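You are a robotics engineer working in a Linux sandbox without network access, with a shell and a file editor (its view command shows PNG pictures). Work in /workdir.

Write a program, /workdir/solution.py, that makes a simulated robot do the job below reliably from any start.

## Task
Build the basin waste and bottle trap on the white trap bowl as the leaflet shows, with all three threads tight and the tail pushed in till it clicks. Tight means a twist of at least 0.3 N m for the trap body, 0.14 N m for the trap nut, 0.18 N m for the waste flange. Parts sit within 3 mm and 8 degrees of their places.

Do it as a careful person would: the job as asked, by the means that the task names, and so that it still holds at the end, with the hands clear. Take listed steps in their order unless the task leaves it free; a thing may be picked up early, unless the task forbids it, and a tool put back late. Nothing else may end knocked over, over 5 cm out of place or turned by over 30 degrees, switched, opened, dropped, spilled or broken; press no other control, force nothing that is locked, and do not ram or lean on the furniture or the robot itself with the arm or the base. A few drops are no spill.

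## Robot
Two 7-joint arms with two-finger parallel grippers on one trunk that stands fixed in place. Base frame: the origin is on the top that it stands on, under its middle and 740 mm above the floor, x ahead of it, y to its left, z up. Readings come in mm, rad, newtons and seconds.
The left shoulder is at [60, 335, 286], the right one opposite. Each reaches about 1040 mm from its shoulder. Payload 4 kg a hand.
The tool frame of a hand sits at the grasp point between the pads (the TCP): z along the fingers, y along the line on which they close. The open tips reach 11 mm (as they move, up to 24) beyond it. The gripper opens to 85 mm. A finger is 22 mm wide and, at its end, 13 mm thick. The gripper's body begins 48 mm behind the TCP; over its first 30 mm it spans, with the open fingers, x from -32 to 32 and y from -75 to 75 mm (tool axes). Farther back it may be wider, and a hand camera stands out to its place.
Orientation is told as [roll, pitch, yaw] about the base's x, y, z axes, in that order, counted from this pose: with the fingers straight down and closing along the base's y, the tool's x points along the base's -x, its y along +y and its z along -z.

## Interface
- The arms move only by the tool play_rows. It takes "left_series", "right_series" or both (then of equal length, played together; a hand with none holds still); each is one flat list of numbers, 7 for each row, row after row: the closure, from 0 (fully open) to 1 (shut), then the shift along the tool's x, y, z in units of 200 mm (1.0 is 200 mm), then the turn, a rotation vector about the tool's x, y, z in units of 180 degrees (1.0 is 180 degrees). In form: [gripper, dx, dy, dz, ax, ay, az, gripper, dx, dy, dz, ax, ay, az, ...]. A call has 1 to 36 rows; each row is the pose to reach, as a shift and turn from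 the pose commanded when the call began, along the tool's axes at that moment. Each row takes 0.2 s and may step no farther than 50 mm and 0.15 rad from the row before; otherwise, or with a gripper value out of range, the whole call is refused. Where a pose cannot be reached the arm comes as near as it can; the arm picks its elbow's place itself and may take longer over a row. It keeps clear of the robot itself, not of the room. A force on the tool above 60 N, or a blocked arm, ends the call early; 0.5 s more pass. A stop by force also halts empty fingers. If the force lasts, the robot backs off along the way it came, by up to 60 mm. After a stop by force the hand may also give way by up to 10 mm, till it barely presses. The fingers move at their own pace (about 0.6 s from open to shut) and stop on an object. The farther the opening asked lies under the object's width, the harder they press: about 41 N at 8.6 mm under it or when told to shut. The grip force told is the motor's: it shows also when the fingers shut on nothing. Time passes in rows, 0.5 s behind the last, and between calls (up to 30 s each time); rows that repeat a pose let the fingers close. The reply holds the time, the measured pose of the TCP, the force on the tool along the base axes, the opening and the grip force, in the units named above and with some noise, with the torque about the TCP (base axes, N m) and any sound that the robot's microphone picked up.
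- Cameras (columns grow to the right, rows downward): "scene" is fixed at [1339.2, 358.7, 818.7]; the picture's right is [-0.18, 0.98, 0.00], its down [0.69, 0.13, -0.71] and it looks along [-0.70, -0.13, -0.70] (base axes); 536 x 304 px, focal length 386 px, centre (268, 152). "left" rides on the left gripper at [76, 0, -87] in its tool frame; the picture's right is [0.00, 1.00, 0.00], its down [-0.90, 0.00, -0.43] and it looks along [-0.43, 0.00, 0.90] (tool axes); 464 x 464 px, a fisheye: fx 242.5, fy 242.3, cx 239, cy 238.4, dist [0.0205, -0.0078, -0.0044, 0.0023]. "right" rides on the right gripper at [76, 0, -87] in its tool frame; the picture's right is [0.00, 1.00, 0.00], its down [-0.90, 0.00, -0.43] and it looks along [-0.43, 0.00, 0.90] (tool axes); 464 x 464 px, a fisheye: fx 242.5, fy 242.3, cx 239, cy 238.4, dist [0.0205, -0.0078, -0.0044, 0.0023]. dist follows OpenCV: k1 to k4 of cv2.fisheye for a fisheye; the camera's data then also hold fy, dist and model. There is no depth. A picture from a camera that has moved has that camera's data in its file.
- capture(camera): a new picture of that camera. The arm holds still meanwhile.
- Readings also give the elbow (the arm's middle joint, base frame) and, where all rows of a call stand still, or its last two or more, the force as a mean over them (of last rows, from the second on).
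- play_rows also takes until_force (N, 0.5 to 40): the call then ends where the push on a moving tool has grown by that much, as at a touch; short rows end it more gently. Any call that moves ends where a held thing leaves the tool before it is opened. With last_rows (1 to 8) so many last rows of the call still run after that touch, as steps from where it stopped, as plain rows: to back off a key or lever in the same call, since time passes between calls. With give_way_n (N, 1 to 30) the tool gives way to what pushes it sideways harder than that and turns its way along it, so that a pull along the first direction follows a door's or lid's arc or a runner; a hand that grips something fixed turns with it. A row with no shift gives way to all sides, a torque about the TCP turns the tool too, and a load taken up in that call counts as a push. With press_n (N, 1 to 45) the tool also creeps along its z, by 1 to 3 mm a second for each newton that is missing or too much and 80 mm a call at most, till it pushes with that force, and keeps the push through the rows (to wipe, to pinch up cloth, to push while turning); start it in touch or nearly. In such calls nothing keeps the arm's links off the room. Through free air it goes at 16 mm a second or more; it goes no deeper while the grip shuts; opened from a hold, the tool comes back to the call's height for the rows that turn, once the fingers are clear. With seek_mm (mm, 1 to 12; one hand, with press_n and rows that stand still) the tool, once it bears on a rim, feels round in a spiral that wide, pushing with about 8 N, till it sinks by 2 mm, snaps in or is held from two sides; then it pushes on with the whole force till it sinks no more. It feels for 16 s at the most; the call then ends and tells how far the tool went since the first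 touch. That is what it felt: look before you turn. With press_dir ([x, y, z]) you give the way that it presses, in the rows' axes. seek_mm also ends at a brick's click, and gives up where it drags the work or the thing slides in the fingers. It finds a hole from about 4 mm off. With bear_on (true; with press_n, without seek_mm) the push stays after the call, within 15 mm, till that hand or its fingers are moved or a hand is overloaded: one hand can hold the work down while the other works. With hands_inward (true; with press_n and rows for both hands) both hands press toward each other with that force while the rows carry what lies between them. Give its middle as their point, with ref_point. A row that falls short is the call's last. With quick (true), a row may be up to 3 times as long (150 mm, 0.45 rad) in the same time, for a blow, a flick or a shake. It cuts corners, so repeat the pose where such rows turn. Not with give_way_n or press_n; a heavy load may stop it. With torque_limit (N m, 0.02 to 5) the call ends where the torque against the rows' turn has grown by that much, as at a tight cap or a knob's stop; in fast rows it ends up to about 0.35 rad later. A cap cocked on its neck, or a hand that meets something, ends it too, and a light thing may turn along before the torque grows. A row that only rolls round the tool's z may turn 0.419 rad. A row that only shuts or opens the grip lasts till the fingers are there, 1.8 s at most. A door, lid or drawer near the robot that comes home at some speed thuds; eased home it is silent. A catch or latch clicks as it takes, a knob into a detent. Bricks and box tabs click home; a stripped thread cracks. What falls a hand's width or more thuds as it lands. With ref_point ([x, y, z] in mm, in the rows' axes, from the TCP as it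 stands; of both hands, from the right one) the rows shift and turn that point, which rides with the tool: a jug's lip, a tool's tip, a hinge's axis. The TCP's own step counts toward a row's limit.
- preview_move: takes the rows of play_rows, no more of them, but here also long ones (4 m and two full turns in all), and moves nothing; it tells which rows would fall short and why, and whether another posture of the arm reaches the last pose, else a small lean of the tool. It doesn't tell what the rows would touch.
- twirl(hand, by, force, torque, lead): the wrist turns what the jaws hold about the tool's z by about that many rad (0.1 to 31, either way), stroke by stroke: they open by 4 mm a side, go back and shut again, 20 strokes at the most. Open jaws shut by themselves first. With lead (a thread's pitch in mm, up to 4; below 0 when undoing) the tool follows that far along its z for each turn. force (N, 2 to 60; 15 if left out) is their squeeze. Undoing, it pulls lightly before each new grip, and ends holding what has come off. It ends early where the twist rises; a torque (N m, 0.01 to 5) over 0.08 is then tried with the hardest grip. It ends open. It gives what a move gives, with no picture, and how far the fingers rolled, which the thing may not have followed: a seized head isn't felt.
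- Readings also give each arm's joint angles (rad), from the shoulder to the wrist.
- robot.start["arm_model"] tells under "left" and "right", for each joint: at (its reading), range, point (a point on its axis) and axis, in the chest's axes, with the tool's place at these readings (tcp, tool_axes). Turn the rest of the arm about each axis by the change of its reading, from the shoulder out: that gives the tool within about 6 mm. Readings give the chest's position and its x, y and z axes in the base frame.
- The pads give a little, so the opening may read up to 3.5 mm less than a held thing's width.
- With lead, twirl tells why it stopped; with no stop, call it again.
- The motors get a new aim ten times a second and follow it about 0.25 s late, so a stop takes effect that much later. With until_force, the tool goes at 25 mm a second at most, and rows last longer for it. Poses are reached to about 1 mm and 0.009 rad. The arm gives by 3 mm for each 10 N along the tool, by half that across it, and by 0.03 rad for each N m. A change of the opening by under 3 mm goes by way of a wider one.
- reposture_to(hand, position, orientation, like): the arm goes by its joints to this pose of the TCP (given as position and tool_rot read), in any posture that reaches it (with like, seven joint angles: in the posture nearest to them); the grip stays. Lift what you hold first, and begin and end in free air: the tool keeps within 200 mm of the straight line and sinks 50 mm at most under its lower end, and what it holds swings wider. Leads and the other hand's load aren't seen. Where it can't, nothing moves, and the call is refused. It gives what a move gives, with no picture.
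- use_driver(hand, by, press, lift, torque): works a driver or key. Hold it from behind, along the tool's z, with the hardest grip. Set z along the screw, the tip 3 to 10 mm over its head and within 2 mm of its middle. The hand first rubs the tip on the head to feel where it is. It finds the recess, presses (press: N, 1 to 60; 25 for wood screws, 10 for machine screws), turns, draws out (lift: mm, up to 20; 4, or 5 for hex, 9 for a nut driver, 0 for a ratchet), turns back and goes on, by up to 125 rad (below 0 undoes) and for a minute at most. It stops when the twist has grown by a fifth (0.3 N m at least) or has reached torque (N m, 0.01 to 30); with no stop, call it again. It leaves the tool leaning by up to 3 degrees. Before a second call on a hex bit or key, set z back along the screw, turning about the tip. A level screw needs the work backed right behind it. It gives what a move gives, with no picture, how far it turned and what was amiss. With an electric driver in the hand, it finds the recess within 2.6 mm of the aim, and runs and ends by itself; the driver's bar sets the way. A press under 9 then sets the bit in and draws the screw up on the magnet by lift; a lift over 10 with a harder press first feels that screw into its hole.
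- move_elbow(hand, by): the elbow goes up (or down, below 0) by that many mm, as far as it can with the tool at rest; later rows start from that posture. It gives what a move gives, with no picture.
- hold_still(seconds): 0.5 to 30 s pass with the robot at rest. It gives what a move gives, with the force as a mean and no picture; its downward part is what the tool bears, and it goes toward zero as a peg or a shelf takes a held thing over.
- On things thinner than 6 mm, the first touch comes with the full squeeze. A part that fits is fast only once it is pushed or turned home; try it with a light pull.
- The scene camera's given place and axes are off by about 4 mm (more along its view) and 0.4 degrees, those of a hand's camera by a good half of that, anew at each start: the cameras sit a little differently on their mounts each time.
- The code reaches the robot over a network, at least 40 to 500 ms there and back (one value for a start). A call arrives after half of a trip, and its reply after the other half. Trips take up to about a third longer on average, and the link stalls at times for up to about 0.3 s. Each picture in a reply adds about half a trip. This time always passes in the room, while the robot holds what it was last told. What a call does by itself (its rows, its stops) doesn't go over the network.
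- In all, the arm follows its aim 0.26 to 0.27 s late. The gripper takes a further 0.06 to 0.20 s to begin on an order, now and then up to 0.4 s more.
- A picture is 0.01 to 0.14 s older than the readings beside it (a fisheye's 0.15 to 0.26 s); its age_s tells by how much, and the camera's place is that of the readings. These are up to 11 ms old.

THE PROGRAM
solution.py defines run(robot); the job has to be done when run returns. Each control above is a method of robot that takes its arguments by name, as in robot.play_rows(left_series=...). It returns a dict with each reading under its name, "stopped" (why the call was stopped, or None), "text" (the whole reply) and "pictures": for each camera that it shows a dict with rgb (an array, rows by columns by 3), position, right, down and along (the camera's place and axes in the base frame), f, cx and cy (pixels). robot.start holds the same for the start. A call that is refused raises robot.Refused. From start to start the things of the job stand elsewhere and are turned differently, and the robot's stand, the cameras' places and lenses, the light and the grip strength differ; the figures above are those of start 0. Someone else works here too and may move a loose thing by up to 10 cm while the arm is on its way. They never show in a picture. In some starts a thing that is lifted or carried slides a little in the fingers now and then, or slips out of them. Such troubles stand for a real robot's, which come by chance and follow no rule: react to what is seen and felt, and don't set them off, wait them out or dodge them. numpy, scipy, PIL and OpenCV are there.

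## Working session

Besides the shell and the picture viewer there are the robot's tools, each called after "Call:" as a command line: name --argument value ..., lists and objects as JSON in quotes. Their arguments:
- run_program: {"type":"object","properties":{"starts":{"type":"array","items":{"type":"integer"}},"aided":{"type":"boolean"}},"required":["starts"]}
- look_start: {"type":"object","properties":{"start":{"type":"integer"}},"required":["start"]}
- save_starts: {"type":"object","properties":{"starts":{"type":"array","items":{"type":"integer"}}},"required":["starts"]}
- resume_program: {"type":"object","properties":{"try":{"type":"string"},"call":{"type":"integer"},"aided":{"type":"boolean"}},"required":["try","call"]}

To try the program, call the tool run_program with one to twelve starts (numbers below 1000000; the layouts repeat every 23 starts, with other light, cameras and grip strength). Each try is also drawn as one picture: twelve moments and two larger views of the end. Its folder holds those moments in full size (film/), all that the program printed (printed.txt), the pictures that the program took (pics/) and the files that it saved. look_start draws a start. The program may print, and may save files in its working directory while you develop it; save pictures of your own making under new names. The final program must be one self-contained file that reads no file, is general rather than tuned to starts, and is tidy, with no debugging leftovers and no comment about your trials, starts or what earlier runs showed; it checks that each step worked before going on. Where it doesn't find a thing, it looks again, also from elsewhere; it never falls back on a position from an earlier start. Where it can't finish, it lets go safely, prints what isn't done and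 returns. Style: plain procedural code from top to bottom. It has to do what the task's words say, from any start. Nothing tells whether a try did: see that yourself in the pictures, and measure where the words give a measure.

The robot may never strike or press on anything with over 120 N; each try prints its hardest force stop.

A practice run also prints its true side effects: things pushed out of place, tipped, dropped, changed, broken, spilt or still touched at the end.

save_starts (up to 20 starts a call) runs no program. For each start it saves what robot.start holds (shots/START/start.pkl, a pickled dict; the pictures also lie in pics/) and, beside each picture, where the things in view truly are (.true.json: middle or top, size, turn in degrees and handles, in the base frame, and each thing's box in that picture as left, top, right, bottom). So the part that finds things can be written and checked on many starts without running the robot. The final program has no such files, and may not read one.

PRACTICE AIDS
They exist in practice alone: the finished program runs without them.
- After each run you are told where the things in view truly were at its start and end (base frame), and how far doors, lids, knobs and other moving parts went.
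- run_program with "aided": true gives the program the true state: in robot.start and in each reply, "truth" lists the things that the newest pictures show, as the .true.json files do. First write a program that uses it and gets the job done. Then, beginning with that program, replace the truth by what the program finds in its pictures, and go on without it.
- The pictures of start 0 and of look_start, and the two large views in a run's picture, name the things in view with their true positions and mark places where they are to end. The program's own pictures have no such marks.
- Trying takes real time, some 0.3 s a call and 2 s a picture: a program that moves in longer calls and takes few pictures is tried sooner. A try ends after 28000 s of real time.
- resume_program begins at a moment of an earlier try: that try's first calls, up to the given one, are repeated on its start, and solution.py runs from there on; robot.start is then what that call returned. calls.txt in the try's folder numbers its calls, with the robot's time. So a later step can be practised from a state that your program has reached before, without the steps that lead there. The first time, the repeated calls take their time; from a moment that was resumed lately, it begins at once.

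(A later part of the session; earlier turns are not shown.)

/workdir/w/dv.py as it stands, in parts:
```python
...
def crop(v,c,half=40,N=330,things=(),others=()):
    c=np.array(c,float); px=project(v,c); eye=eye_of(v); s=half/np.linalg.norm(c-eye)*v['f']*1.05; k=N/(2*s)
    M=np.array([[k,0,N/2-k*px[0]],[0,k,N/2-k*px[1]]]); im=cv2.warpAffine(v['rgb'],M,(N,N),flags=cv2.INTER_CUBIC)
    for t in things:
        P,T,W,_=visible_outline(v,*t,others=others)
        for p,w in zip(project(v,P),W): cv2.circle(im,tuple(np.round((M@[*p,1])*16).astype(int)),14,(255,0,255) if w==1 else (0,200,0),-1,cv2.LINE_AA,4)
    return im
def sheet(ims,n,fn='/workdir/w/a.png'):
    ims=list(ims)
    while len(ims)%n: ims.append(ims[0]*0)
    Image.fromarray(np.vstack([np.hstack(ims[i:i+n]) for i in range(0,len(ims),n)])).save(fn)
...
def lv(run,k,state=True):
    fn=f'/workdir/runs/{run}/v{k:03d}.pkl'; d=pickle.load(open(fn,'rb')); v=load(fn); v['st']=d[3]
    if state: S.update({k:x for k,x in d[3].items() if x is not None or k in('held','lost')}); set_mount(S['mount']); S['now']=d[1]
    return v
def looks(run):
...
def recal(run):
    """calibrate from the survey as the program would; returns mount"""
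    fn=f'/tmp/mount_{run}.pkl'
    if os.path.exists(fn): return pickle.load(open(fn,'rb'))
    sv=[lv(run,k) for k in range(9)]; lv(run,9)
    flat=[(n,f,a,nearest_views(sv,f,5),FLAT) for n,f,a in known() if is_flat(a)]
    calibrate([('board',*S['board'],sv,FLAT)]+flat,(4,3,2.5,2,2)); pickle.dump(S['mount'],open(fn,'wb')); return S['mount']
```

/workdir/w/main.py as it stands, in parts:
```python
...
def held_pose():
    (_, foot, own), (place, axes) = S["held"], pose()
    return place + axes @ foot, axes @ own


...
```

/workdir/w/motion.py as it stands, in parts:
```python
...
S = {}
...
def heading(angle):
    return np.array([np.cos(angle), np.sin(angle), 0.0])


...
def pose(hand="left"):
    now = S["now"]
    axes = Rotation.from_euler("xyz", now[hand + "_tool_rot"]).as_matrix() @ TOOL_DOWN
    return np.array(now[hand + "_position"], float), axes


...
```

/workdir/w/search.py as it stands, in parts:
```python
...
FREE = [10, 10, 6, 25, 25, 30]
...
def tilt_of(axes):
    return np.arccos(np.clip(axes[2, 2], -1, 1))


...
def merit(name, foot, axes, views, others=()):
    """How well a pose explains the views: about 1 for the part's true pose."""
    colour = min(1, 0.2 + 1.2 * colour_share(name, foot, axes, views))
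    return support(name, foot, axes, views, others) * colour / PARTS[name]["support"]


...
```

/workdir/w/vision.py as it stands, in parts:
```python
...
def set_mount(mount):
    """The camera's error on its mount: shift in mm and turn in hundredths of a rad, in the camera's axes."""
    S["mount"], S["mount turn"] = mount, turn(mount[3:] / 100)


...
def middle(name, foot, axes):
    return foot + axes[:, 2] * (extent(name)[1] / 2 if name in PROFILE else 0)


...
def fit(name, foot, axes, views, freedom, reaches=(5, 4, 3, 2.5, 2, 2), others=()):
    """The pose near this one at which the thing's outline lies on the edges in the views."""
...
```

```bash
cd /workdir; cat w/search.py w/trail.py w/dv.py w/lg.sh w/x1.py
```

```text
FLAT = [10, 10, 0.03, 0.03, 0.03, 30]
FREE = [10, 10, 6, 25, 25, 30]
MAP_STEP = 3.0
MAP = np.dstack([*np.meshgrid(np.arange(60, 1080, MAP_STEP), np.arange(-300, 900, MAP_STEP)), np.zeros((400, 340))])


def tint(colours, channel, other):
    return (colours[..., channel] - colours[..., other]) / (colours[..., channel] + colours[..., other] + 20)


def greenness(colours):
    return np.clip((tint(colours, 1, 0) - S["green"]) / 0.04 + 1.75, 0, 1) * (tint(colours, 2, 1) < 0.06)


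def table_map(views, height=0.0):
    """Over the map: +1 where the views show the green table top, -1 where they show something else, 0 if unseen."""
    votes = seen = 0
    for view in views:
        pixels = project(view, MAP + UP * height)
        weight = sample(view["field"], pixels)[..., 2] * (np.linalg.norm(MAP - view["position"], axis=2) < 520)
        colours = sample(view["image"], pixels)
        votes = votes + weight * (2 * greenness(colours) * (tint(colours, 1, 0) < 0.33) - 1)
        seen = seen + weight
    return (votes / np.maximum(seen, 1)).astype(np.float32)


def find_table_edge(table):
    """The table's edge on the right arm's side: its outward normal, and its distance along that."""
    best = 0, None
    for angle in np.radians(np.arange(-150, 30, 0.5)):
        along = ((MAP @ heading(angle)).ravel() + 2000) / MAP_STEP
        drop = np.convolve(np.bincount(along.astype(int), table.ravel()), [-1, -1, -1, 1, 1, 1], "same")
        if drop.max() > best[0]:
            best = drop.max(), (heading(angle), drop.argmax() * MAP_STEP - 2000)
    return best[1]


def find_rectangle(table, half, yaws):
    """Middle and axes of the rectangle of this size that stands out best from the table."""
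    offsets = np.dstack([*np.meshgrid(*[np.arange(-85, 86) * MAP_STEP] * 2), np.zeros((171, 171))])
    best = -np.inf, None
    for yaw in yaws:
        outside = (np.abs(offsets @ turn(UP * yaw))[..., :2] - half[:2]).max(2)
        band = np.clip(outside / MAP_STEP, -1, 1) * (np.abs(outside) < 15)
        score = cv2.filter2D(table, -1, band.astype(np.float32), borderType=cv2.BORDER_CONSTANT)
        if score.max() > best[0]:
            best = score.max(), (MAP.reshape(-1, 3)[score.argmax()], turn(UP * yaw))
    return best[1]


def find_furniture(views):
    """Find the table's edge, the board and the leaflet, and fit the camera's mount to the board."""
    S["green"] = np.percentile([tint(view["image"][40:260:4, 80:400:4], 1, 0) for view in views], 80)
    place, axes = find_rectangle(table_map(views, BOARD[2]), BOARD, np.radians(np.arange(0, 180, 1.5)))
    place, axes = calibrate([("board", place, axes, views, FLAT)], (8, 6, 5, 4, 3, 2.5, 2))[0]
    S["board"] = max([(place, axes), (place, axes @ turn(UP * np.pi))], key=lambda b: support("board", *b, views))
    table = table_map(views)
    S["edge"] = find_table_edge(table)
    S["table"] = table.copy()
    table[beyond_board(MAP) < 5] = 0
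    table[MAP @ S["edge"][0] > S["edge"][1] - 20] = 0
    facing = np.arctan2(S["edge"][0][1], S["edge"][0][0]) + np.pi / 2
    S["leaflet"] = find_rectangle(table, LEAFLET * [1, 0.5, 0], facing + np.radians(np.arange(-25, 26)))
    return support("board", *S["board"], views) > 0.3


def beyond_board(points):
    return (np.abs((points - S["board"][0]) @ S["board"][1])[..., :2] - BOARD[:2]).max(-1)


def beyond_leaflet(points):
    return (np.abs((points - S["leaflet"][0]) @ S["leaflet"][1])[..., :2] - LEAFLET[:2] * [1, 0.5]).max(-1)


def from_edge(points):
    return S["edge"][1] - points @ S["edge"][0]


def peg_place(index):
    return S["board"][0] + S["board"][1] @ [*PEGS[index][:2], 0]


def ground(points, margin=0.0):
    """The height of the table, the board or a peg under these points."""
    height = (beyond_board(points) < margin) * BOARD[2]
    for index, (_, _, radius, top) in enumerate(PEGS):
        distance = np.linalg.norm((points - peg_place(index))[..., :2], axis=-1)
        hollow = (index > 3) * (radius - 2.5 - margin)
        height = np.where((distance < radius + margin) & (distance >= hollow), top, height)
    return height


@lru_cache(None)
def bulk(name):
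    """Points inside a part's material, in its own frame."""
    points = []
    for solid, foot, axes in pieces(name, np.zeros(3), np.eye(3)):
        rows, columns = np.nonzero(section(solid))
        picks = np.linspace(0, len(rows) - 1, 400 if solid == name else 100).astype(int)
        angles = np.arange(len(picks)) * 2.39996
        radii, heights = columns[picks] / 4, rows[picks] / 4 - 1
        points.append(foot + np.c_[radii * np.cos(angles), radii * np.sin(angles), heights] @ axes.T)
    return np.vstack(points)


def has_colour(name, colours):
    """Where these colours are ones that the part may have."""
    if name == "washer":
        return tint(colours, 0, 1) - np.abs(tint(colours, 1, 2)) > 0.1
    if name in ("gasket", "basket"):
        return (tint(colours, 2, 0) > 0.15) & (tint(colours, 2, 1) > 0.03)
    if name == "seal":
        return (colours.max(-1) < 175) & ((greenness(colours) < 0.5) | (colours.max(-1) < 60))
    return (greenness(colours) < 0.5) & (np.abs(tint(colours, 0, 2)) < 0.25)


def colour_share(name, foot, axes, views):
    points = foot + bulk(name)[::3] @ axes.T
    hits = [has_colour(name, sample(view["image"], project(view, points)))[in_sight(view, points)] for view in views]
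    return sum(hit.sum() for hit in hits) / (sum(map(len, hits)) + 1)


def nearest_views(views, place, count):
    """The views that show this place best: near ones in which no other part is in the way."""
    ring = place + 15 * np.array([heading(angle) for angle in range(6)])
    good = [view for view in views if in_sight(view, place[None])[0]]
    return sorted(good, key=lambda view: np.linalg.norm(view["position"] - place)
                  - 250 * sample(view["free"], project(view, ring))[:, 2].mean())[:count]


def erase(views, name, foot, axes):
    """Take a found part's edges out of the views' fields, so that no other part is laid on them."""
    for view in views:
        hull = cv2.convexHull(project(view, foot + bulk(name) @ axes.T).astype(np.int32))
        if np.abs(hull).max() < 700:
            mask = cv2.dilate(cv2.fillConvexPoly(np.zeros(view["field"].shape[:2], np.uint8), hull, 1), np.ones((5, 5)))
            view["free"] = view["free"] * (1 - mask[..., None])


def likely_places(name, views, around, radius):
    """The places on the table near which the views show curved edges of the part's colour that nothing explains."""
    places = MAP.reshape(-1, 3)
    places = places[(np.linalg.norm(places[:, :2] - around[:2], axis=1) < radius) & (from_edge(places) > 0)
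                    & (beyond_leaflet(places) > 0)]
    size = np.hypot(extent(name)[0], extent(name)[1] / 2)
    edges = seen = 0
    for view in views:
        field = view["free"][..., :2] * cv2.dilate(has_colour(name, view["image"]) * 1.0, np.ones((5, 5)))[..., None]
        view["blurred"] = np.dstack([cv2.GaussianBlur(field, (0, 0), 1.0), view["field"][..., 2]]).astype(np.float32)
        window = (int(2.2 * size * view["f"] / view["position"][2]),) * 2
        curved = cv2.blur(np.linalg.norm(field, axis=2), window) - np.linalg.norm(cv2.blur(field, window), axis=2)
        pixels = project(view, places + UP * 20)
        weight = sample(view["field"], pixels)[:, 2] * (np.linalg.norm(places - view["position"], axis=1) < 480)
        edges, seen = edges + weight * sample(curved, pixels) * window[0], seen + weight
    return places[edges > 1.5 * np.maximum(seen, 1)]


def standing_height(name, tilt):
    """The height of a part's middle over the ground when it touches it at this tilt."""
    return max(r * np.sin(tilt) - (z - extent(name)[1] / 2) * np.cos(tilt) for r, z in PROFILE[name] + [(0, 0)])


def attitudes(name, tilts):
    """Ways in which a part may rest: its axes, and the height of its middle over the ground."""
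    radius, height = extent(name)
    for tilt in np.radians(tilts):
        count = int(2 * np.pi * np.sin(tilt) * max(radius, height / 2) / 9) + 1
        for azimuth in np.arange(count) * 2 * np.pi / count:
            yield turn(heading(azimuth) * tilt), standing_height(name, tilt)


def scan(name, middles, axes, views):
    """How well a part's outline runs along the edges in the views, at each of these neighbouring places."""
    centre = middles.mean(0)
    found = total = 0
    for view in views:
        points, tangents, weights, _ = outline(view, name, centre - middle(name, 0, axes), axes, 7)
        points, tangents = points[weights == 1], tangents[weights == 1]
        normals = image_motion(view, points, tangents)[2]
        values = sample(view["blurred"], project(view, points + (middles - centre)[:, None]))
        found = found + values[..., 0] @ (normals[:, 0] ** 2 - normals[:, 1] ** 2) + values[..., 1] @ (2 * normals.prod(1))
        total = total + values[..., 2].sum(1)
    return found / (total + 30)


def tilt_of(axes):
    return np.arccos(np.clip(axes[2, 2], -1, 1))


def is_flat(axes):
    return abs(axes[2, 2]) > 0.9999


def can_rest(name, foot, axes):
    """Whether the ground bears a part in this pose, on all sides of its middle."""
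    points = foot + bulk(name) @ axes.T
    touching = points[points[:, 2] - ground(points, 1.5) < 5] - middle(name, foot, axes)
    borne = all((touching @ heading(angle) > -4).any() for angle in np.arange(0, 6.2, 0.4))
    return borne and (points[:, 2] - ground(points, -3)).min() > -4


def merit(name, foot, axes, views, others=()):
    """How well a pose explains the views: about 1 for the part's true pose."""
    colour = min(1, 0.2 + 1.2 * colour_share(name, foot, axes, views))
    return support(name, foot, axes, views, others) * colour / PARTS[name]["support"]


def refined(name, foot, axes, views):
    near = nearest_views(views, middle(name, foot, axes), 4)
    flat = is_flat(axes)
    foot, axes = fit(name, foot, axes, near, FLAT if flat else FREE)
    likely = (1 if can_rest(name, foot, axes) else 0.75) * (1 if flat else 0.95 if tilt_of(axes) > 0.06 else 0.85)
    return merit(name, foot, axes, near) * likely, name, foot, axes


def offers(name, views, around, radius, tilts):
    """The few poses of a part that suit the views best, each with its merit."""
    shape = "barrel" if name == "body" else name
    places = likely_places(name, views, around, radius)
    tiles = np.unique(places // 66, axis=0, return_inverse=True)[1].ravel()
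    guesses = []
    for tile in np.unique(tiles):
        here = places[tiles == tile]
        near = nearest_views(views, here.mean(0) + UP * 20, 3)
        beyond = beyond_board(here)
        spots = np.vstack([here[beyond > -10], here[beyond < 3] + UP * BOARD[2]])
        for axes, height in attitudes(shape, tilts) if near else ():
            scores = scan(shape, spots + UP * height, axes, near)
            guesses.append((scores.max(), spots[scores.argmax()] + UP * height, axes))
    chosen = []
    for _, place, axes in sorted(guesses, key=lambda guess: -guess[0]):
        rivals = [other for at, other in chosen if np.linalg.norm(at - place) < 25]
        if len(rivals) < 5 and all(other[:, 2] @ axes[:, 2] < 0.97 for other in rivals):
            chosen.append((place, axes))
    found = []
    for place, axes in chosen[:4 if len(tilts) == 1 else 16]:
        if name == "body":
            near = nearest_views(views, place, 4)
            rolls = [axes @ turn(UP * roll) for roll in np.arange(0, 2 * np.pi, 0.2)]
            axes = max(rolls, key=lambda rolled: scan(name, place[None], rolled, near))
        found.append(refined(name, place - middle(name, 0, axes), axes, views))
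    return found


def known():
    return [(name, *place) for name, place in (*S["things"].items(), *S["stack"].items())]


def overlaps(name, foot, axes):
    points = foot + bulk(name)[::4] @ axes.T
    for other, other_foot, other_axes in known():
        local = (points - other_foot) @ other_axes
        radius, height = extent(other)
        inside = (np.hypot(local[:, 0], local[:, 1]) < radius + 1) & (local[:, 2] > -10) & (local[:, 2] < height + 5)
        if inside.mean() > 0.3:
            return True
    return False


def search(names, views, around=SHOULDER, radius=950, doubt=0.55):
    """Find these parts in the views: on their pegs, else standing upright, else lying in any way."""
    for name in names:
        S["things"].pop(name, None)
    for view in views:
        view["free"] = view["field"]
    for thing in known():
        erase(views, *thing)
    for stage, least in (("peg", 0.7), ("upright", 0.8), ("any", doubt)):
        found = []
        for name in (name for name in names if name not in S["things"]):
            if stage != "peg":
                found += offers(name, views, around, radius, (0,) + PARTS[name]["tilts"] * (stage == "any"))
            elif "peg" in PARTS[name] and nearest_views(views, peg_place(PARTS[name]["peg"]), 1):
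                found.append(refined(name, peg_place(PARTS[name]["peg"]) + UP * PEGS[0][3], np.eye(3), views))
        for value, name, foot, axes in sorted(found, key=lambda offer: -offer[0]):
            if value > least and name not in S["things"] and not overlaps(name, foot, axes):
                S["things"][name] = foot, axes
                erase(views, name, foot, axes)
    return all(name in S["things"] for name in names)


def refit(name, views):
    """The best pose of a part near where it was last seen, with its merit."""
    foot, axes = S["things"][name]
    place = middle(name, foot, axes)
    leans = [axes] + [turn(heading(angle) * 0.25) @ axes for angle in np.arange(0, 6, np.pi / 3)]
    starts = [(place - middle(name, 0, leaned), leaned) for leaned in leans]
    if axes[2, 2] > 0.8:
        level = swing(axes[:, 2], UP) @ axes
        starts += [(place * [1, 1, 0] + UP * z, level) for z in (0, BOARD[2], 17, PEGS[0][3]) if abs(z - foot[2]) < 8]
    return max((refined(name, *start, views) for start in starts), key=lambda offer: offer[0])


# ---------------- development trailer ----------------
import pickle, time, traceback
np.set_printoptions(precision=2, suppress=True, linewidth=250)
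D = dict(n=0, T={}, depth=0, calls=0)
def log(*a):
    with open('log.txt', 'a') as f: print('%6.1f' % S['now']['time_s'], ' ' * D['depth'], *a, file=f)
def ps(p): return '[%.1f %.1f %.1f]' % tuple(p)
def pz(f, R): return ps(f) + ('' if abs(R[2, 2]) > .9999 else ' T%.1f@%.0f' % (np.degrees(tilt_of(R)), np.degrees(np.arctan2(R[1, 2], R[0, 2]))))
def tfoot(n):
    t = D['T'].get(n)
    if not t: return ''
    c = np.array(t['centre'], float) - (n == 'body') * 11 * heading(np.radians(t['yaw']))
    return ' TRUE [%.0f %.0f] z%s T%s' % (c[0], c[1], t['foot_top_z'], t['tilt'])
_call = call
def call(name, **a):
    r = _call(name, **a); D['calls'] += 1
    extra = [l for l in r['text'].split('\n') if not l.startswith(('time_s', 'left_', 'right_', 'chest', 'left joints', 'right joints'))]
    h = 'right' if 'right_series' in a or a.get('hand') == 'right' else 'left'
    if extra or name != 'play_rows' or D.get('verbose'):
        log('  >', name, {k: v for k, v in a.items() if k not in ('left_series', 'right_series', 'position', 'orientation', 'like', 'press_dir')}, h, r[h + '_position'], 'F', r[h + '_force'], 'Mz', r['left_wrist_torque'][2], r['right_wrist_torque'][2], 'w', r[h + '_width'], 'j', np.round(r[h + '_joint angles'], 1)[[2, 6]],
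            '|'.join(extra).replace("; the commanded pose now lies on the row's line, as far along as the tool got", '').replace('the force on the tool changed by as much as was asked', 'touch'), '#%d' % D['calls'])
    return r
def look():
    rest(); r = S['robot'].capture(camera='left'); D['calls'] += 1; pic = r['pictures']['left']
    D['T'] = {t['name'].split()[-1]: t for t in r.get('truth') or []}
    st = {k: S.get(k) for k in ('things', 'stack', 'held', 'mount', 'board', 'leaflet', 'edge', 'green', 'closure', 'lost')}
    pickle.dump((pic, {k: v for k, v in S['now'].items() if k not in ('pictures', 'arm_model', 'truth')}, r.get('truth'), st), open('v%03d.pkl' % D['n'], 'wb'))
    if D.get('in') != 'survey': log('  look v%03d' % D['n'], ps(pose()[0]), 'yaw %.0f lean %.0f' % (np.degrees(yaw_of(pose()[1])), np.degrees(np.arccos(min(1, -pose()[1][2, 2])))), '#%d' % D['calls'])
    D['n'] += 1
    return view_of(pic)
def wrapped(fname, after=None, show=True):
    f = globals()[fname]
    def g(*a, **k):
        if show: log(fname, *[x for x in a if isinstance(x, (str, int, float))], '#%d' % D['calls'])
        D['depth'] += 1; old = D.get('in'); D['in'] = fname if show else old; t = time.process_time()
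        try: r = f(*a, **k)
        finally: D['depth'] -= 1; D['in'] = old
        D['cpu'] = time.process_time() - t
        if after: after(r, *a)
        return r
    globals()[fname] = g
def a_search(r, names, *a):
    log('search', r, 'cpu %.0f' % D['cpu'], 'mount', S['mount'], ' | '.join(n + ' ' + (pz(*S['things'][n]) if n in S['things'] else 'MISSING') for n in names))
def a_confirm(r, n, views): log('confirm', n, r, 'm %.2f/%.2f' % (D['refit'], D['merit']), pz(*S['things'][n]) if r else '', tfoot(n))
def a_grasp(r, n): log('grasp', n, r and (ps(r[0]), 'yaw %.0f lean %.0f w %.0f' % (np.degrees(yaw_of(r[1])), np.degrees(np.arccos(min(1, -r[1][2, 2]))), r[2])))
def hs():
    if not S['held']: return 'EMPTY'
    n, f, o = S['held']; return 'held %s pitch %.1f w %.1f world %s' % (ps(f), np.degrees(np.arctan2(o[0, 2], -o[2, 2])), S['now']['left_width'], pz(*held_pose()))
def a_slid(r):
    log('slid', r, hs(), tfoot(S['held'][0]), 'best m %.2f' % max(D['merits']), 'first m %.2f' % D['merits'][0], 'fit', pz(*D['fits'][int(np.argmax(D['merits']))]))
def a_merit(r, n, f, R, *a):
    D['merit'] = r; D.setdefault('merits', []).append(r); D.setdefault('fits', []).append((f, R))
def a_check(r, n):
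    log('check', n, 'SEATED ' + ps(S['stack'][n][0]) if n in S['stack'] else 'LOOSE ' + pz(*S['things'][n]) if n in S['things'] else 'MISSING', 'first m %.2f' % D['merits'][0], pz(*D['fits'][0]), 'best m %.2f' % max(D['merits']), pz(*D['fits'][int(np.argmax(D['merits']))]), tfoot(n))
def fresh(fname):
    f = globals()[fname]
    def g(*a, **k):
        D['merits'] = []; D['fits'] = []; return f(*a, **k)
    globals()[fname] = g
def verbose(fname):
    f = globals()[fname]
    def g(*a, **k):
        D['verbose'] = True
        try: return f(*a, **k)
        finally: D['verbose'] = False
    globals()[fname] = g
wrapped('merit', a_merit, False); wrapped('refit', lambda r, *a: D.update(refit=r[0]), False)
wrapped('search', a_search, False); wrapped('confirm', a_confirm, False); wrapped('best_grasp', a_grasp, False)
fresh('slid'); wrapped('slid', a_slid, False); fresh('check_stack'); wrapped('check_stack', a_check, False)
wrapped('go', lambda r, p, R: r or log('GO FAILED', ps(p), 'at', ps(pose()[0])), False)
wrapped('landing', lambda r, *a: log('landing', r and (ps(r[0]), 'lean %.0f' % np.degrees(np.arccos(min(1, -r[1][2, 2]))))), False)
wrapped('pick', lambda r, n: log('picked', hs())); wrapped('lower', lambda r, n: log('lowered', r, hs(), S['heard']), False)
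verbose('tighten'); wrapped('screw', lambda r, n: log('screwed', r), False)
wrapped('hold_bowl', lambda r: log('bowl', S['stack'].get('bowl', [None])[0], tfoot('bowl'), 'right', pose('right')[0], S['now']['right_width']))
wrapped('survey', lambda r, *a: (log('surveyed', r, 'mount', S['mount']), pickle.dump(S.get('table'), open('table.pkl', 'wb'))))
for _n in ('hunt', 'set_down', 'insert', 'add', 'withdraw'): wrapped(_n)
_run = run
def run(robot):
    if os.path.exists('log.txt'): os.remove('log.txt')
    globals().get('variant', lambda r: 0)(robot)
    try: _run(robot)
    except Exception:
        log('CRASH', traceback.format_exc()); print('CRASH', traceback.format_exc()[-600:])
    log('END', list(S['stack']))
import os
import pickle,glob,json,sys,time,os
os.environ['OMP_NUM_THREADS']=os.environ['OPENBLAS_NUM_THREADS']='1'
from PIL import Image
for f in ('motion','shapes','vision','search','plan','main'):
    if os.path.exists(f'/workdir/w/{f}.py'): exec(compile(open(f'/workdir/w/{f}.py').read(),f'/workdir/w/{f}.py','exec'))
cv2.setNumThreads(1)
np.set_printoptions(precision=2,suppress=True,linewidth=200)
set_mount(np.zeros(6)); S.update(stack={},things={},held=None,heard='')
_d=pickle.load(open('/workdir/shots/0/start.pkl','rb')); S['chest']=np.array(_d['chest position']); S['model']={h:{k:np.array(v) for k,v in _d['arm_model'][h].items()} for h in('left','right')}
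NAMES='bowl seal tube body washer nut tail gasket flange basket cover'.split()
def load(fn):
    d=pickle.load(open(fn,'rb'))
    if isinstance(d,dict): d=(d,{},None)
    old=S.get('now'); S['now']=d[1]; v=view_of(d[0]); S['now']=old or d[1]; v['now']=d[1]; v['truth']={t['name'].split()[-1]:t for t in (d[2] if len(d)>2 and d[2] else [])}; return v
def crop(v,c,half=40,N=330,things=(),others=()):
    c=np.array(c,float); px=project(v,c); eye=eye_of(v); s=half/np.linalg.norm(c-eye)*v['f']*1.05; k=N/(2*s)
    M=np.array([[k,0,N/2-k*px[0]],[0,k,N/2-k*px[1]]]); im=cv2.warpAffine(v['rgb'],M,(N,N),flags=cv2.INTER_CUBIC)
    for t in things:
        P,T,W,_=visible_outline(v,*t,others=others)
        for p,w in zip(project(v,P),W): cv2.circle(im,tuple(np.round((M@[*p,1])*16).astype(int)),14,(255,0,255) if w==1 else (0,200,0),-1,cv2.LINE_AA,4)
    return im
def sheet(ims,n,fn='/workdir/w/a.png'):
    ims=list(ims)
    while len(ims)%n: ims.append(ims[0]*0)
    Image.fromarray(np.vstack([np.hstack(ims[i:i+n]) for i in range(0,len(ims),n)])).save(fn)
def truth(s):
    T={}
    for c in('scene','left','right'):
        for t in json.load(open(f'/workdir/shots/{s%23}/pics/000_{c}.true.json'))['things']: T[t['name'].split()[-1]]=t
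    if 'board' not in T: T['board']=dict(centre=[553,350,16],yaw=46,size=[330,235,31],tilt=0,foot_top_z=[0,31])
    return T
def tpose(n,t):
    R=turn(UP*np.radians(t['yaw'])); c=np.array(t['centre'],float)
    f=c-UP*t['size'][2]/2-(n=='body')*11*R[:,0]-(n=='leaflet')*96.5*R[:,1]
    if not t['tilt']: f[2]=t['foot_top_z'][0]
    return f,R
def lv(run,k,state=True):
    fn=f'/workdir/runs/{run}/v{k:03d}.pkl'; d=pickle.load(open(fn,'rb')); v=load(fn); v['st']=d[3]
    if state: S.update({k:x for k,x in d[3].items() if x is not None or k in('held','lost')}); set_mount(S['mount']); S['now']=d[1]
    return v
def looks(run):
    import re
    out=[]; cur=None
    for l in open(f'/workdir/runs/{run}/log.txt'):
        m=re.search(r' add (\w+)',l)
        if m: cur=m[1]
        m=re.search(r'look v(\d+)',l)
        if m: out.append([int(m[1]),cur,None])
        m=re.search(r' (confirm|slid|check|bowl) ',l[:30]+' ')
        if m and 'add' not in l and 'pick' not in l and 'grasp' not in l:
            for o in out[::-1]:
                if o[2]: break
                o[2]=m[1]
    return out
def recal(run):
    """calibrate from the survey as the program would; returns mount"""
    fn=f'/tmp/mount_{run}.pkl'
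    if os.path.exists(fn): return pickle.load(open(fn,'rb'))
    sv=[lv(run,k) for k in range(9)]; lv(run,9)
    flat=[(n,f,a,nearest_views(sv,f,5),FLAT) for n,f,a in known() if is_flat(a)]
    calibrate([('board',*S['board'],sv,FLAT)]+flat,(4,3,2.5,2,2)); pickle.dump(S['mount'],open(fn,'wb')); return S['mount']
#!/bin/bash
# lg.sh run from to : compact log
sed -n "/$2/,/$3/p" /workdir/runs/$1/log.txt | grep -v -e 'look v' -e '^ *[0-9.]* *pick ' -e 'reposture_to' -e '^ *[0-9.]* *insert ' -e '^ *[0-9.]* *set_down' | sed -e 's/  */ /g' -e "s/play_rows //" -e "s/stopped in //" -e "s/(left hand)//" | uniq -f1 | cut -c1-${W:-200} | head -${N:-40}
def tr(n):
    r = S['robot'].capture(camera='left'); D['T'].update({t['name'].split()[-1]: t for t in r.get('truth') or []}); return D['T'].get(n)
def rel(n):
    t = tr(n); p, R = pose(); e = (np.array(t['centre']) - p) @ R
    return 'x%.1f z%.1f T%d' % (e[0], np.sum(t['foot_top_z']) / -2 + p[2], t['tilt'])
def trial(n, w, tip, squeeze):
    t = D['T'][n]; c = np.array(t['centre'], float)
    if t['tilt'] > 2: return log(n, 'tilted, skip')
    R = tool(np.radians(150)); g = np.r_[c[:2], t['foot_top_z'][0] + tip + tip_reach(w)]
    S['closure']['left'] = 1 - (w + 14) / 85.3
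    move(g + UP * 25, R); settle(g + UP * 25, R, within=.6); move(g, R, pace=4, until_force=6); z0 = pose()[0][2] - g[2]
    jaws(max(0, w - squeeze)); o = ['dz %.1f/%.1f w %.1f f %.0f' % (z0, pose()[0][2] - g[2], S['now']['left_width'], S['now']['left_finger_force']), rel(n)]
    shift(UP * 30, pace=6); o.append(rel(n))
    call('hold_still', seconds=5); o.append(rel(n))
    move(g + [-60, -60, 110], tool(np.radians(200)), pace=28); move(g + UP * 30, R, pace=28); o.append(rel(n))
    call('hold_still', seconds=5); o.append(rel(n))
    log(n, 'tip', tip, 'sq', squeeze, ' | '.join(o), 'w', S['now']['left_width'])
    e = np.array(tr(n)['centre']) - c; e[2] = 0
    move(g - e * (np.linalg.norm(e) > 1.1) + UP * 8); shift(-UP * 14, pace=2, until_force=3); jaws(w + 14); shift(UP * 30); tr(n)
call = _call
def run(robot):
    start_up(robot); move([520, 280, 230], tool(np.radians(150))); tr('seal')
    move([520, 216, 150])
    for tip, sq in ((.3, 2), (.3, 4), (-3, 2), (-3, 99), (1.3, 99), (.3, 1), (-3, 4), (.3, 99)): trial('seal', 55.8, tip, sq)
    shift(UP * 100); move([639, 335, 150]); tr('gasket')
    for tip, sq in ((.3, 2), (.3, 99), (-2, 4)): trial('gasket', 53, tip, sq)
```

```bash
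cd /workdir; cat w/t21.py w/t22.py w/t23.py; ls runs; N=70 W=190 w/lg.sh 019_start58 'add seal' 'END'
```

```text
exec(open('w/dv.py').read())
for s in range(47,59):
    run=f'019_start{s}'; m=recal(run); L=looks(run); ks=[k for k,n,w in L if n=='seal'][:2]; vs=[lv(run,k) for k in ks]; f0=np.array([*vs[0]['truth']['seal']['centre'][:2],24.]); out=[]; set_mount(m)
    for v in vs:
        f=fit('seal',f0,np.eye(3),[v],FLAT)[0]; R=v['axes']@CAMERA_AXES.T; out.append(f'{(f-f0)[:2]}')
    f=fit('seal',f0,np.eye(3),vs,FLAT)[0]; g=fit('seal',f0,np.eye(3),vs,[10,10,5,.03,.03,30])[0]
    k=[k for k,n,w in L if w=='slid'][0]; v=lv(run,k); set_mount(m); h=held_pose(); e=(fit('bowl',*h,[v],FREE)[0]-h[0])@pose()[1]
    print(s,*out,'both',(f-f0)[:2],'freez',g-f0,'mount',S['mount'],'inhand',e)
exec(open('w/dv.py').read())
for s in range(47,59):
    run=f'019_start{s}'; A=[];b=[];B=[];c=[];Ds=[]
    for fn in sorted(glob.glob(f'runs/{run}/v*.pkl')):
        d=pickle.load(open(fn,'rb')); S['now']=d[1]; p,R=pose(); pic=d[0]
        u,_,w=np.linalg.svd(np.stack([pic[k] for k in('right','down','along')],1)); Rc=u@w@CAMERA_AXES.T
        A.append(np.c_[np.eye(3),R]); b.append(np.array(pic['position'])-p-R@CAMERA_PLACE); c.append(turn_of(Rc@R.T))
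    A=np.vstack(A); b=np.hstack(b); c=np.hstack(c); e=np.linalg.lstsq(A,b,rcond=None)[0]; r=np.linalg.lstsq(A,c,rcond=None)[0]
    print(s,'base',e[:3],'tool',e[3:],'rms',(b-A@e).reshape(-1,3).std(0),'| rot mrad base',r[:3]*1e3,'tool',r[3:]*1e3,'rms',(c-A@r).reshape(-1,3).std(0)*1e3)
exec(open('w/dv.py').read())
ims=[]
for s in (50,51,53,57,58):
    run=f'019_start{s}'; m=recal(run); L=looks(run); ks=[k for k,n,w in L if n=='seal' and w=='slid'][:1]+[k for k,n,w in L if n=='seal' and w=='check'][:1]
    for k in ks:
        v=lv(run,k); set_mount(m); t=v['truth']['seal']; ims.append(crop(v,t['centre'],48,400))
sheet(ims[:9],3)
002_start1
004_start0
005_start0
006_start0
007_start0
008_start0
009_start0
010_start4
011_start0
012_start0
013_start0
014_start0
015_start0
016_start23
016_start24
016_start25
016_start26
016_start27
016_start28
016_start29
016_start30
016_start31
016_start32
016_start33
016_start34
017_start6
017_start7
017_start8
017_start9
018_start35
018_start36
018_start37
018_start38
018_start39
018_start40
018_start41
018_start42
018_start43
018_start44
018_start45
018_start46
019_start47
019_start48
019_start49
019_start50
019_start51
019_start52
019_start53
019_start54
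019_start55
019_start56
019_start57
019_start58
020_start50
020_start54
020_start58
 241.0 add seal #125
 241.0 grasp seal ('[520.7 214.8 44.3]', 'yaw 120 lean 0 w 56')
 254.3 confirm seal True m 1.01/0.97 [520.3 215.4 24.0] TRUE [520 216] z[24.0, 28.0] T0
 254.3 grasp seal ('[520.3 215.4 44.3]', 'yaw 120 lean 0 w 56')
 269.1 picked held [0.4 -0.0 20.8] pitch 0.3 w 55.9 world [519.8 215.5 54.3]
 276.4 slid True held [1.4 0.0 19.1] pitch -0.3 w 55.9 world [409.4 31.0 84.5] TRUE [408 31] z[82.0, 87.0] T1 best m 0.83 first m 0.83 fit [409.3 30.5 84.5] T0.9@133
 282.8 slid False held [1.4 0.0 19.1] pitch -0.3 w 55.9 world [407.8 28.9 79.5] TRUE [407 29] z[77.0, 82.0] T1 best m 0.83 first m 0.83 fit [408.2 28.0 79.5] T1.4@6
 290.3 > {'until_force': 5} left [407.7, 29.7, 79.6] F [0.2, -0.3, 0.6] Mz 0.0 -0.02 w 55.9 j [ 0.4 -0.2] row 7 : touch #160
 294.0 > {'press_n': 10, 'seek_mm': 3} left [408.3, 29.6, 66.9] F [-0.7, 0.7, 0.5] Mz 0.01 -0.03 w 55.9 j [ 0.4 -0.2] the left tool went since the first touch: [0.0, 0.0, -12.3]|row 3 : it s
 294.9 lowered True held [1.4 0.0 19.1] pitch -0.3 w 55.9 world [409.6 29.5 47.7] 
 306.8 check seal SEATED [408.9 28.9 46.0] first m 0.88 [409.0 28.8 45.9] T2.8@123 best m 0.88 [409.0 28.8 45.9] T2.8@123 TRUE [408 30] z[46.0, 50.0] T0
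 306.8 add tube #172
 306.8 grasp tube ('[408.8 315.3 115.6]', 'yaw -105 lean 0 w 29')
 318.4 confirm tube True m 1.03/1.08 [409.2 315.1 24.0] TRUE [408 316] z[24.0, 114.0] T0
 318.4 grasp tube ('[409.2 315.1 115.7]', 'yaw -105 lean 0 w 29')
 333.6 picked held [-0.8 -0.0 92.2] pitch 0.2 w 28.2 world [410.4 315.6 53.2]
 341.2 slid False held [-0.8 -0.0 92.2] pitch 0.2 w 28.2 world [408.5 29.8 79.8] TRUE [408 30] z[80.0, 170.0] T1 best m 0.90 first m 0.90 fit [409.5 29.6 81.1]
 354.9 > {'until_force': 5} left [409.1, 29.4, 95.9] F [-0.4, -0.5, 0.5] Mz 0.01 -0.05 w 28.2 j [ 0.4 -0.2] row 34 : touch #201
 356.7 lowered True held [-0.8 -0.0 92.2] pitch 0.2 w 28.2 world [408.7 29.9 3.8] 
 368.7 check tube SEATED [410.1 29.6 4.0] first m 0.96 [410.3 29.6 5.0] best m 0.96 [410.3 29.6 5.0] TRUE [409 31] z[4.0, 94.0] T0
 368.7 add body #212
 368.7 grasp body ('[471.2 377.6 100.1]', 'yaw -105 lean 0 w 43')
 381.0 confirm body True m 0.88/0.85 [471.5 377.7 17.0] TRUE [470 378] z[14.0, 92.0] T0
 381.0 grasp body ('[471.5 377.7 103.1]', 'yaw -105 lean 0 w 43')
 398.0 picked held [0.0 -0.0 87.2] pitch 0.1 w 43.8 world [472.2 378.8 46.9]
 403.7 slid False held [0.0 -0.0 87.2] pitch 0.1 w 43.8 world [407.6 28.8 116.2] TRUE [408 29] z[113.0, 192.0] T0 best m 0.88 first m 0.83 fit [408.8 28.6 109.5] T1.3@-104
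 416.0 > {'until_force': 5} left [409.4, 29.4, 146.1] F [-0.2, 0.4, 0.2] Mz 0.0 0.01 w 43.8 j [ 0.9 -1.6] row 24 : touch #241
 434.1 > {'press_n': 10, 'seek_mm': 3} left [408.0, 30.3, 146.1] F [2.9, -1.8, 6.4] Mz 0.06 0.0 w 43.8 j [ 0.8 -1.6] the left tool went since the first touch: [-1.8, 0.7, -0.2] #243
 435.1 lowered False held [0.0 -0.0 87.2] pitch 0.1 w 43.8 world [408.8 30.6 58.9] 
 443.5 slid False held [0.0 -0.0 87.2] pitch 0.1 w 43.8 world [407.7 28.2 115.4] TRUE [407 28] z[112.0, 191.0] T0 best m 0.81 first m 0.79 fit [408.8 27.8 106.2] T1.7@-113
 455.2 > {'until_force': 5} left [409.2, 29.8, 146.1] F [-0.5, 0.2, 0.1] Mz 0.05 -0.05 w 43.8 j [ 0.8 -1.6] row 24 : touch #257
 473.5 > {'press_n': 10, 'seek_mm': 3} left [409.2, 31.1, 146.2] F [-3.2, -2.6, 10.6] Mz 0.05 -0.03 w 43.8 j [ 0.8 -1.6] the left tool went since the first touch: [-0.1, 1.5, 0.0] #259
 474.4 lowered False held [0.0 -0.0 87.2] pitch 0.1 w 43.8 world [409.4 31.1 58.9] 
 482.0 slid True held [-2.4 0.0 90.1] pitch 1.3 w 43.8 world [407.9 26.7 113.5] T1.0@86 TRUE [408 28] z[112.0, 193.0] T2 best m 0.86 first m 0.86 fit [409.3 26.5 113.5] T1.1@101
 488.6 slid False held [-2.4 0.0 90.1] pitch 1.3 w 43.8 world [409.1 28.7 115.5] TRUE [409 29] z[116.0, 194.0] T0 best m 0.78 first m 0.78 fit [410.6 28.3 116.0] T1.0@178
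 500.3 > {'until_force': 5} left [408.3, 30.2, 146.0] F [-0.6, 0.6, 0.4] Mz -0.03 0.03 w 43.8 j [ 0.8 -1.7] row 25 : touch #277
 502.1 lowered True held [-2.4 0.0 90.1] pitch 1.3 w 43.8 world [408.4 30.1 55.9] 
 571.2 > twirl {'hand': 'left', 'by': 25, 'force': 14, 'lead': np.float64(2.0), 'torque': 0.27} left [409.4, 26.6, 143.4] F [0.7, 0.1, -0.5] Mz 0.0 0.04 w 64.6 j [-1. 2.7] fingers rolled: 17
 595.6 > twirl {'hand': 'left', 'by': 25, 'force': 14, 'lead': np.float64(2.0), 'torque': 0.27} left [410.2, 28.0, 143.9] F [0.1, -0.4, -0.4] Mz -0.01 0.01 w 64.6 j [-0.2 0. ] fingers rolled
 597.4 > {} left [410.0, 28.1, 144.0] F [-0.3, 0.7, 0.7] Mz 0.1 -0.12 w 43.4 j [-0.2 0. ] #282
 598.7 > {} left [410.1, 28.1, 144.0] F [0.3, 0.2, 0.4] Mz 0.39 -0.41 w 43.4 j [-0.2 0. ] #283
 600.0 > {} left [410.1, 28.1, 143.9] F [-0.4, 0.0, -0.7] Mz 0.51 -0.54 w 43.4 j [-0.2 0. ] #284
 600.0 screwed True
 616.2 CRASH Traceback (most recent call last):
 File "solution.py", line 1522, in run
 try: _run(robot)
 ~~~~^^^^^^^
 File "solution.py", line 1430, in run
 if not add(name):
 ~~~^^^^^^
 File "solution.py", line 1477, in g
 try: r = f(*a, **k)
 ~^^^^^^^^^
 File "solution.py", line 1403, in add
 if not insert(name):
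 ~~~~~~^^^^^^
 File "solution.py", line 1477, in g
 try: r = f(*a, **k)
 ~^^^^^^^^^
 File "solution.py", line 1384, in insert
 check_stack(name)
 File "solution.py", line 1477, in g
 try: r = f(*a, **k)
 ~^^^^^^^^^
 File "solution.py", line 1499, in g
 D['merits'] = []; D['fits'] = []; return f(*a, **k)
 ~^^^^^^^^^
 File "solution.py", line 1359, in check_stack
 found.append((merit(shape, foot, axes, views, others) * (1 if seated else 0.8), seated, foot, axes))
 ~~~~~^^^^^^^^^^^^^^^^^^^^^^^^^^^^^^^^^^
```

```bash
cd /workdir; cat > w/t24.py <<'EOF'
exec(open('w/dv.py').read())
ims=[]
for s in range(47,59):
    run=f'019_start{s}'; m=recal(run); L=looks(run)
    for k,n,w in L:
        if w!='slid' or n=='bowl': continue
        v=lv(run,k); set_mount(m); t=v['truth'].get(n)
        if not t or not S['held']: continue
        foot,own=held_pose(); p,R=pose()
        c=np.array(t['centre'],float)-(n=='body')*11*heading(np.radians(t['yaw'])); zt=np.mean(t['foot_top_z'])
        c[2]=zt
        out=[]
        for fr in (FREE,):
            g=fit(n,foot,own,[v],fr); e=(middle(n,*g)-c)@R
            out.append(f"{e} T{np.degrees(tilt_of(g[1])):.1f} m{merit(n,*g,[v]):.2f}")
        print(s,k,n,'prior',(middle(n,foot,own)-c)@R,'T',t['tilt'],'|',*out)
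EOF
python3 w/t24.py | sed 's/  */ /g' | sort -k3,3 -s | head -70
```

```text
47 34 body prior [-1.12 -0.12 -0.05] T 1 | [ 0.45 0.52 -0.99] T1.0 m0.94
47 37 body prior [-1.86 0.5 0.7 ] T 1 | [-0.41 0.94 -0.13] T0.6 m0.99
49 37 body prior [-0.05 -0.12 0.07] T 0 | [-1.23 0.44 2.73] T0.9 m0.77
55 45 body prior [-0.65 -0.43 0.38] T 0 | [-0.72 -0.39 -0.36] T0.5 m0.92
58 38 body prior [-0.74 -0.31 -2.5 ] T 0 | [-0.82 0.09 -0.66] T0.8 m0.83
58 39 body prior [-0.12 0.69 -2.69] T 0 | [-0.57 1.08 0.03] T0.0 m0.86
58 40 body prior [ 0.66 0.06 -2.69] T 2 | [-0.67 0.6 -0.11] T1.1 m0.86
58 41 body prior [-0.89 -0.26 0.67] T 0 | [-0.54 0.28 0.28] T0.6 m0.85
47 20 seal prior [-0.27 -0.36 3.54] T 2 | [-1.65 -0.79 4.25] T6.7 m0.59
48 27 seal prior [-1.01 -0.67 3. ] T 9 | [ 0.6 -0.27 -0.12] T8.5 m0.83
49 27 seal prior [-0.7 -0.26 3.34] T 4 | [-2.86 -0.83 5.82] T5.3 m0.57
50 21 seal prior [ 1.06 -0.27 3.24] T 4 | [ 2.15 -0.34 1.42] T6.5 m0.43
50 22 seal prior [-1.16 0.63 0.52] T 4 | [ 0.83 0.46 -1.17] T3.1 m0.83
50 23 seal prior [ 0.9 -0.29 -1.77] T 4 | [ 1.51 -0.47 -1.63] T3.0 m0.83
50 24 seal prior [ 0.98 -0.19 -1.97] T 4 | [ 1.55 -0.33 -1.82] T3.4 m0.83
50 25 seal prior [ 0.71 0.42 -1.97] T 4 | [ 1.18 0.11 -1.72] T2.7 m0.83
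50 26 seal prior [ 0.02 0.6 -1.57] T 5 | [ 1.57 0.43 -2.24] T4.5 m0.84
50 27 seal prior [ 1.17 0.24 -2.25] T 4 | [ 1.48 0.03 -1.93] T3.7 m0.85
50 28 seal prior [ 1.37 0. -2.16] T 4 | [ 1.77 -0.13 -1.91] T3.9 m0.84
50 29 seal prior [ 1.04 -0.04 -2.24] T 4 | [ 1.38 -0.17 -1.92] T4.0 m0.84
50 30 seal prior [ 1.01 -0.41 -2.04] T 4 | [ 1.28 -0.56 -1.74] T3.7 m0.84
50 31 seal prior [1.46 0.7 0.63] T 16 | [0.11 0.22 2.48] T3.2 m0.45
50 32 seal prior [1.41 0.27 0.94] T 16 | [ 0.91 -0.18 1.6 ] T1.8 m0.40
50 33 seal prior [1.4 0.11 0.64] T 17 | [ 2.09 -0.08 -1.03] T0.8 m0.33
51 20 seal prior [-0.06 0.41 4.15] T 6 | [0.13 0.8 3.9 ] T5.5 m0.50
51 21 seal prior [ 3.35 0.08 -0.8 ] T 8 | [ 3.98 -0.03 -1.99] T5.5 m0.71
51 22 seal prior [ 3.06 -0.26 -0.93] T 7 | [ 3.45 -0.41 -1.84] T5.9 m0.74
51 23 seal prior [ 2.47 0.35 -0.58] T 7 | [ 2.68 0.05 -1.53] T4.8 m0.72
51 24 seal prior [-0.17 0.12 -0.53] T 6 | [ 0.39 0.1 -1.08] T5.4 m0.80
51 25 seal prior [ 1.39 0.32 -0.99] T 6 | [ 1.06 0.45 -1.52] T6.0 m0.83
51 26 seal prior [ 0.56 0.17 -1.11] T 6 | [ 0.32 0.21 -1.08] T5.5 m0.81
51 27 seal prior [ 1.49 -0.07 -1.08] T 7 | [ 1.41 0.01 -1.4 ] T5.8 m0.82
51 28 seal prior [ 0.5 -0.11 -0.65] T 6 | [ 0.78 -0.01 -1.36] T6.0 m0.82
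51 29 seal prior [ 1.55 -0.04 -1.28] T 6 | [ 1.26 0.02 -1.48] T5.6 m0.82
51 30 seal prior [2.86 0.37 0.9 ] T 13 | [0.8 0. 3.57] T2.7 m0.49
52 20 seal prior [-0.27 0.07 3.24] T 4 | [0.22 0.54 1.36] T2.4 m0.51
52 21 seal prior [-1.63 0.32 0.29] T 4 | [ 0.63 0.3 -1.22] T3.6 m0.77
52 22 seal prior [-0.4 -0.4 -1.72] T 4 | [ 0.81 -0.42 -1.58] T3.5 m0.78
52 23 seal prior [-0.79 -0.29 -1.32] T 4 | [ 0.49 -0.36 -1.41] T3.0 m0.77
52 24 seal prior [-0.23 0.05 -1.32] T 4 | [ 0.99 -0.05 -1.24] T3.1 m0.78
52 25 seal prior [-0.46 -0.24 -1.12] T 10 | [ 0.23 -0.21 -1.42] T6.0 m0.74
53 20 seal prior [0.28 0.57 0.75] T 0 | [ 2.16 0.87 -2.07] T0.3 m0.71
54 20 seal prior [1.13 0.5 3.54] T 4 | [0.29 0.35 3.89] T7.3 m0.58
54 21 seal prior [ 3.78 0.35 -1.71] T 5 | [ 2.99 0.89 -2.21] T3.1 m0.76
54 22 seal prior [ 4.19 0.19 -1.49] T 4 | [ 4.09 1.22 -1.85] T5.7 m0.69
54 23 seal prior [ 4.04 -0.24 -1.19] T 8 | [ 3.5 0.73 -0.98] T7.3 m0.47
54 24 seal prior [ 4.87 0.42 -1.71] T 11 | [ 5.1 0.61 -2.61] T20.2 m0.71
55 29 seal prior [-0.85 0.48 3.04] T 3 | [ 1.03 0.59 -1.24] T3.3 m0.81
55 30 seal prior [-1.03 -0.37 -0.96] T 3 | [ 0.35 -0.34 -1.26] T2.8 m0.79
55 31 seal prior [-0.84 -0.05 -1.14] T 3 | [ 0.56 0.03 -1.54] T3.0 m0.78
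56 20 seal prior [-0.82 -0.03 2.46] T 2 | [ 1.17 0.14 -1.31] T1.8 m0.81
56 21 seal prior [ 0.08 -0.2 -0.22] T 3 | [ 0.75 -0.12 -1.04] T2.6 m0.77
57 20 seal prior [0.4 0. 2.44] T 3 | [ 1.84 0.41 -1.93] T2.6 m0.76
57 21 seal prior [ 1.8 -0.18 -2.39] T 3 | [ 1.75 0.28 -2.4 ] T2.8 m0.76
57 22 seal prior [ 1.53 0.38 -1.69] T 10 | [ 1.16 0.24 -0.13] T1.5 m0.44
58 27 seal prior [ 0.36 -0.28 0.34] T 1 | [ 1.25 0.33 -1.73] T0.8 m0.83
58 28 seal prior [ 0.77 0.01 -1.49] T 1 | [ 0.81 0.54 -2.02] T1.3 m0.83
47 29 tube prior [-1.59 -0.42 0.41] T 1 | [ 0.09 0.32 -0.68] T1.1 m0.82
49 32 tube prior [ 0.55 -0.2 0.01] T 0 | [ 0.28 0.07 -0.19] T0.6 m0.78
55 40 tube prior [ 0.14 -0.16 0.4 ] T 1 | [0.98 0.48 0.05] T0.9 m0.78
56 30 tube prior [ 0.46 -0.05 0.29] T 0 | [ 0.22 0.22 -0.24] T0.7 m0.86
58 33 tube prior [ 0.29 -0.01 0.3 ] T 1 | [ 0.77 0.13 -0.76] T0.6 m0.89
```

```bash
cd /workdir; cat > w/t25.py <<'EOF'
exec(open('w/dv.py').read())
ims=[]
for s,k in ((58,28),(57,21),(55,30),(56,21),(50,27),(52,23)):
    run=f'019_start{s}'; m=recal(run); v=lv(run,k); set_mount(m); t=v['truth']['seal']
    g=fit('seal',*held_pose(),[v],FREE)
    ims.append(crop(v,t['centre'],36,500,things=[('seal',*g)] if len(ims)%2 else []))
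sheet(ims,3)
EOF
python3 w/t25.py
```

```text
(no output)
```

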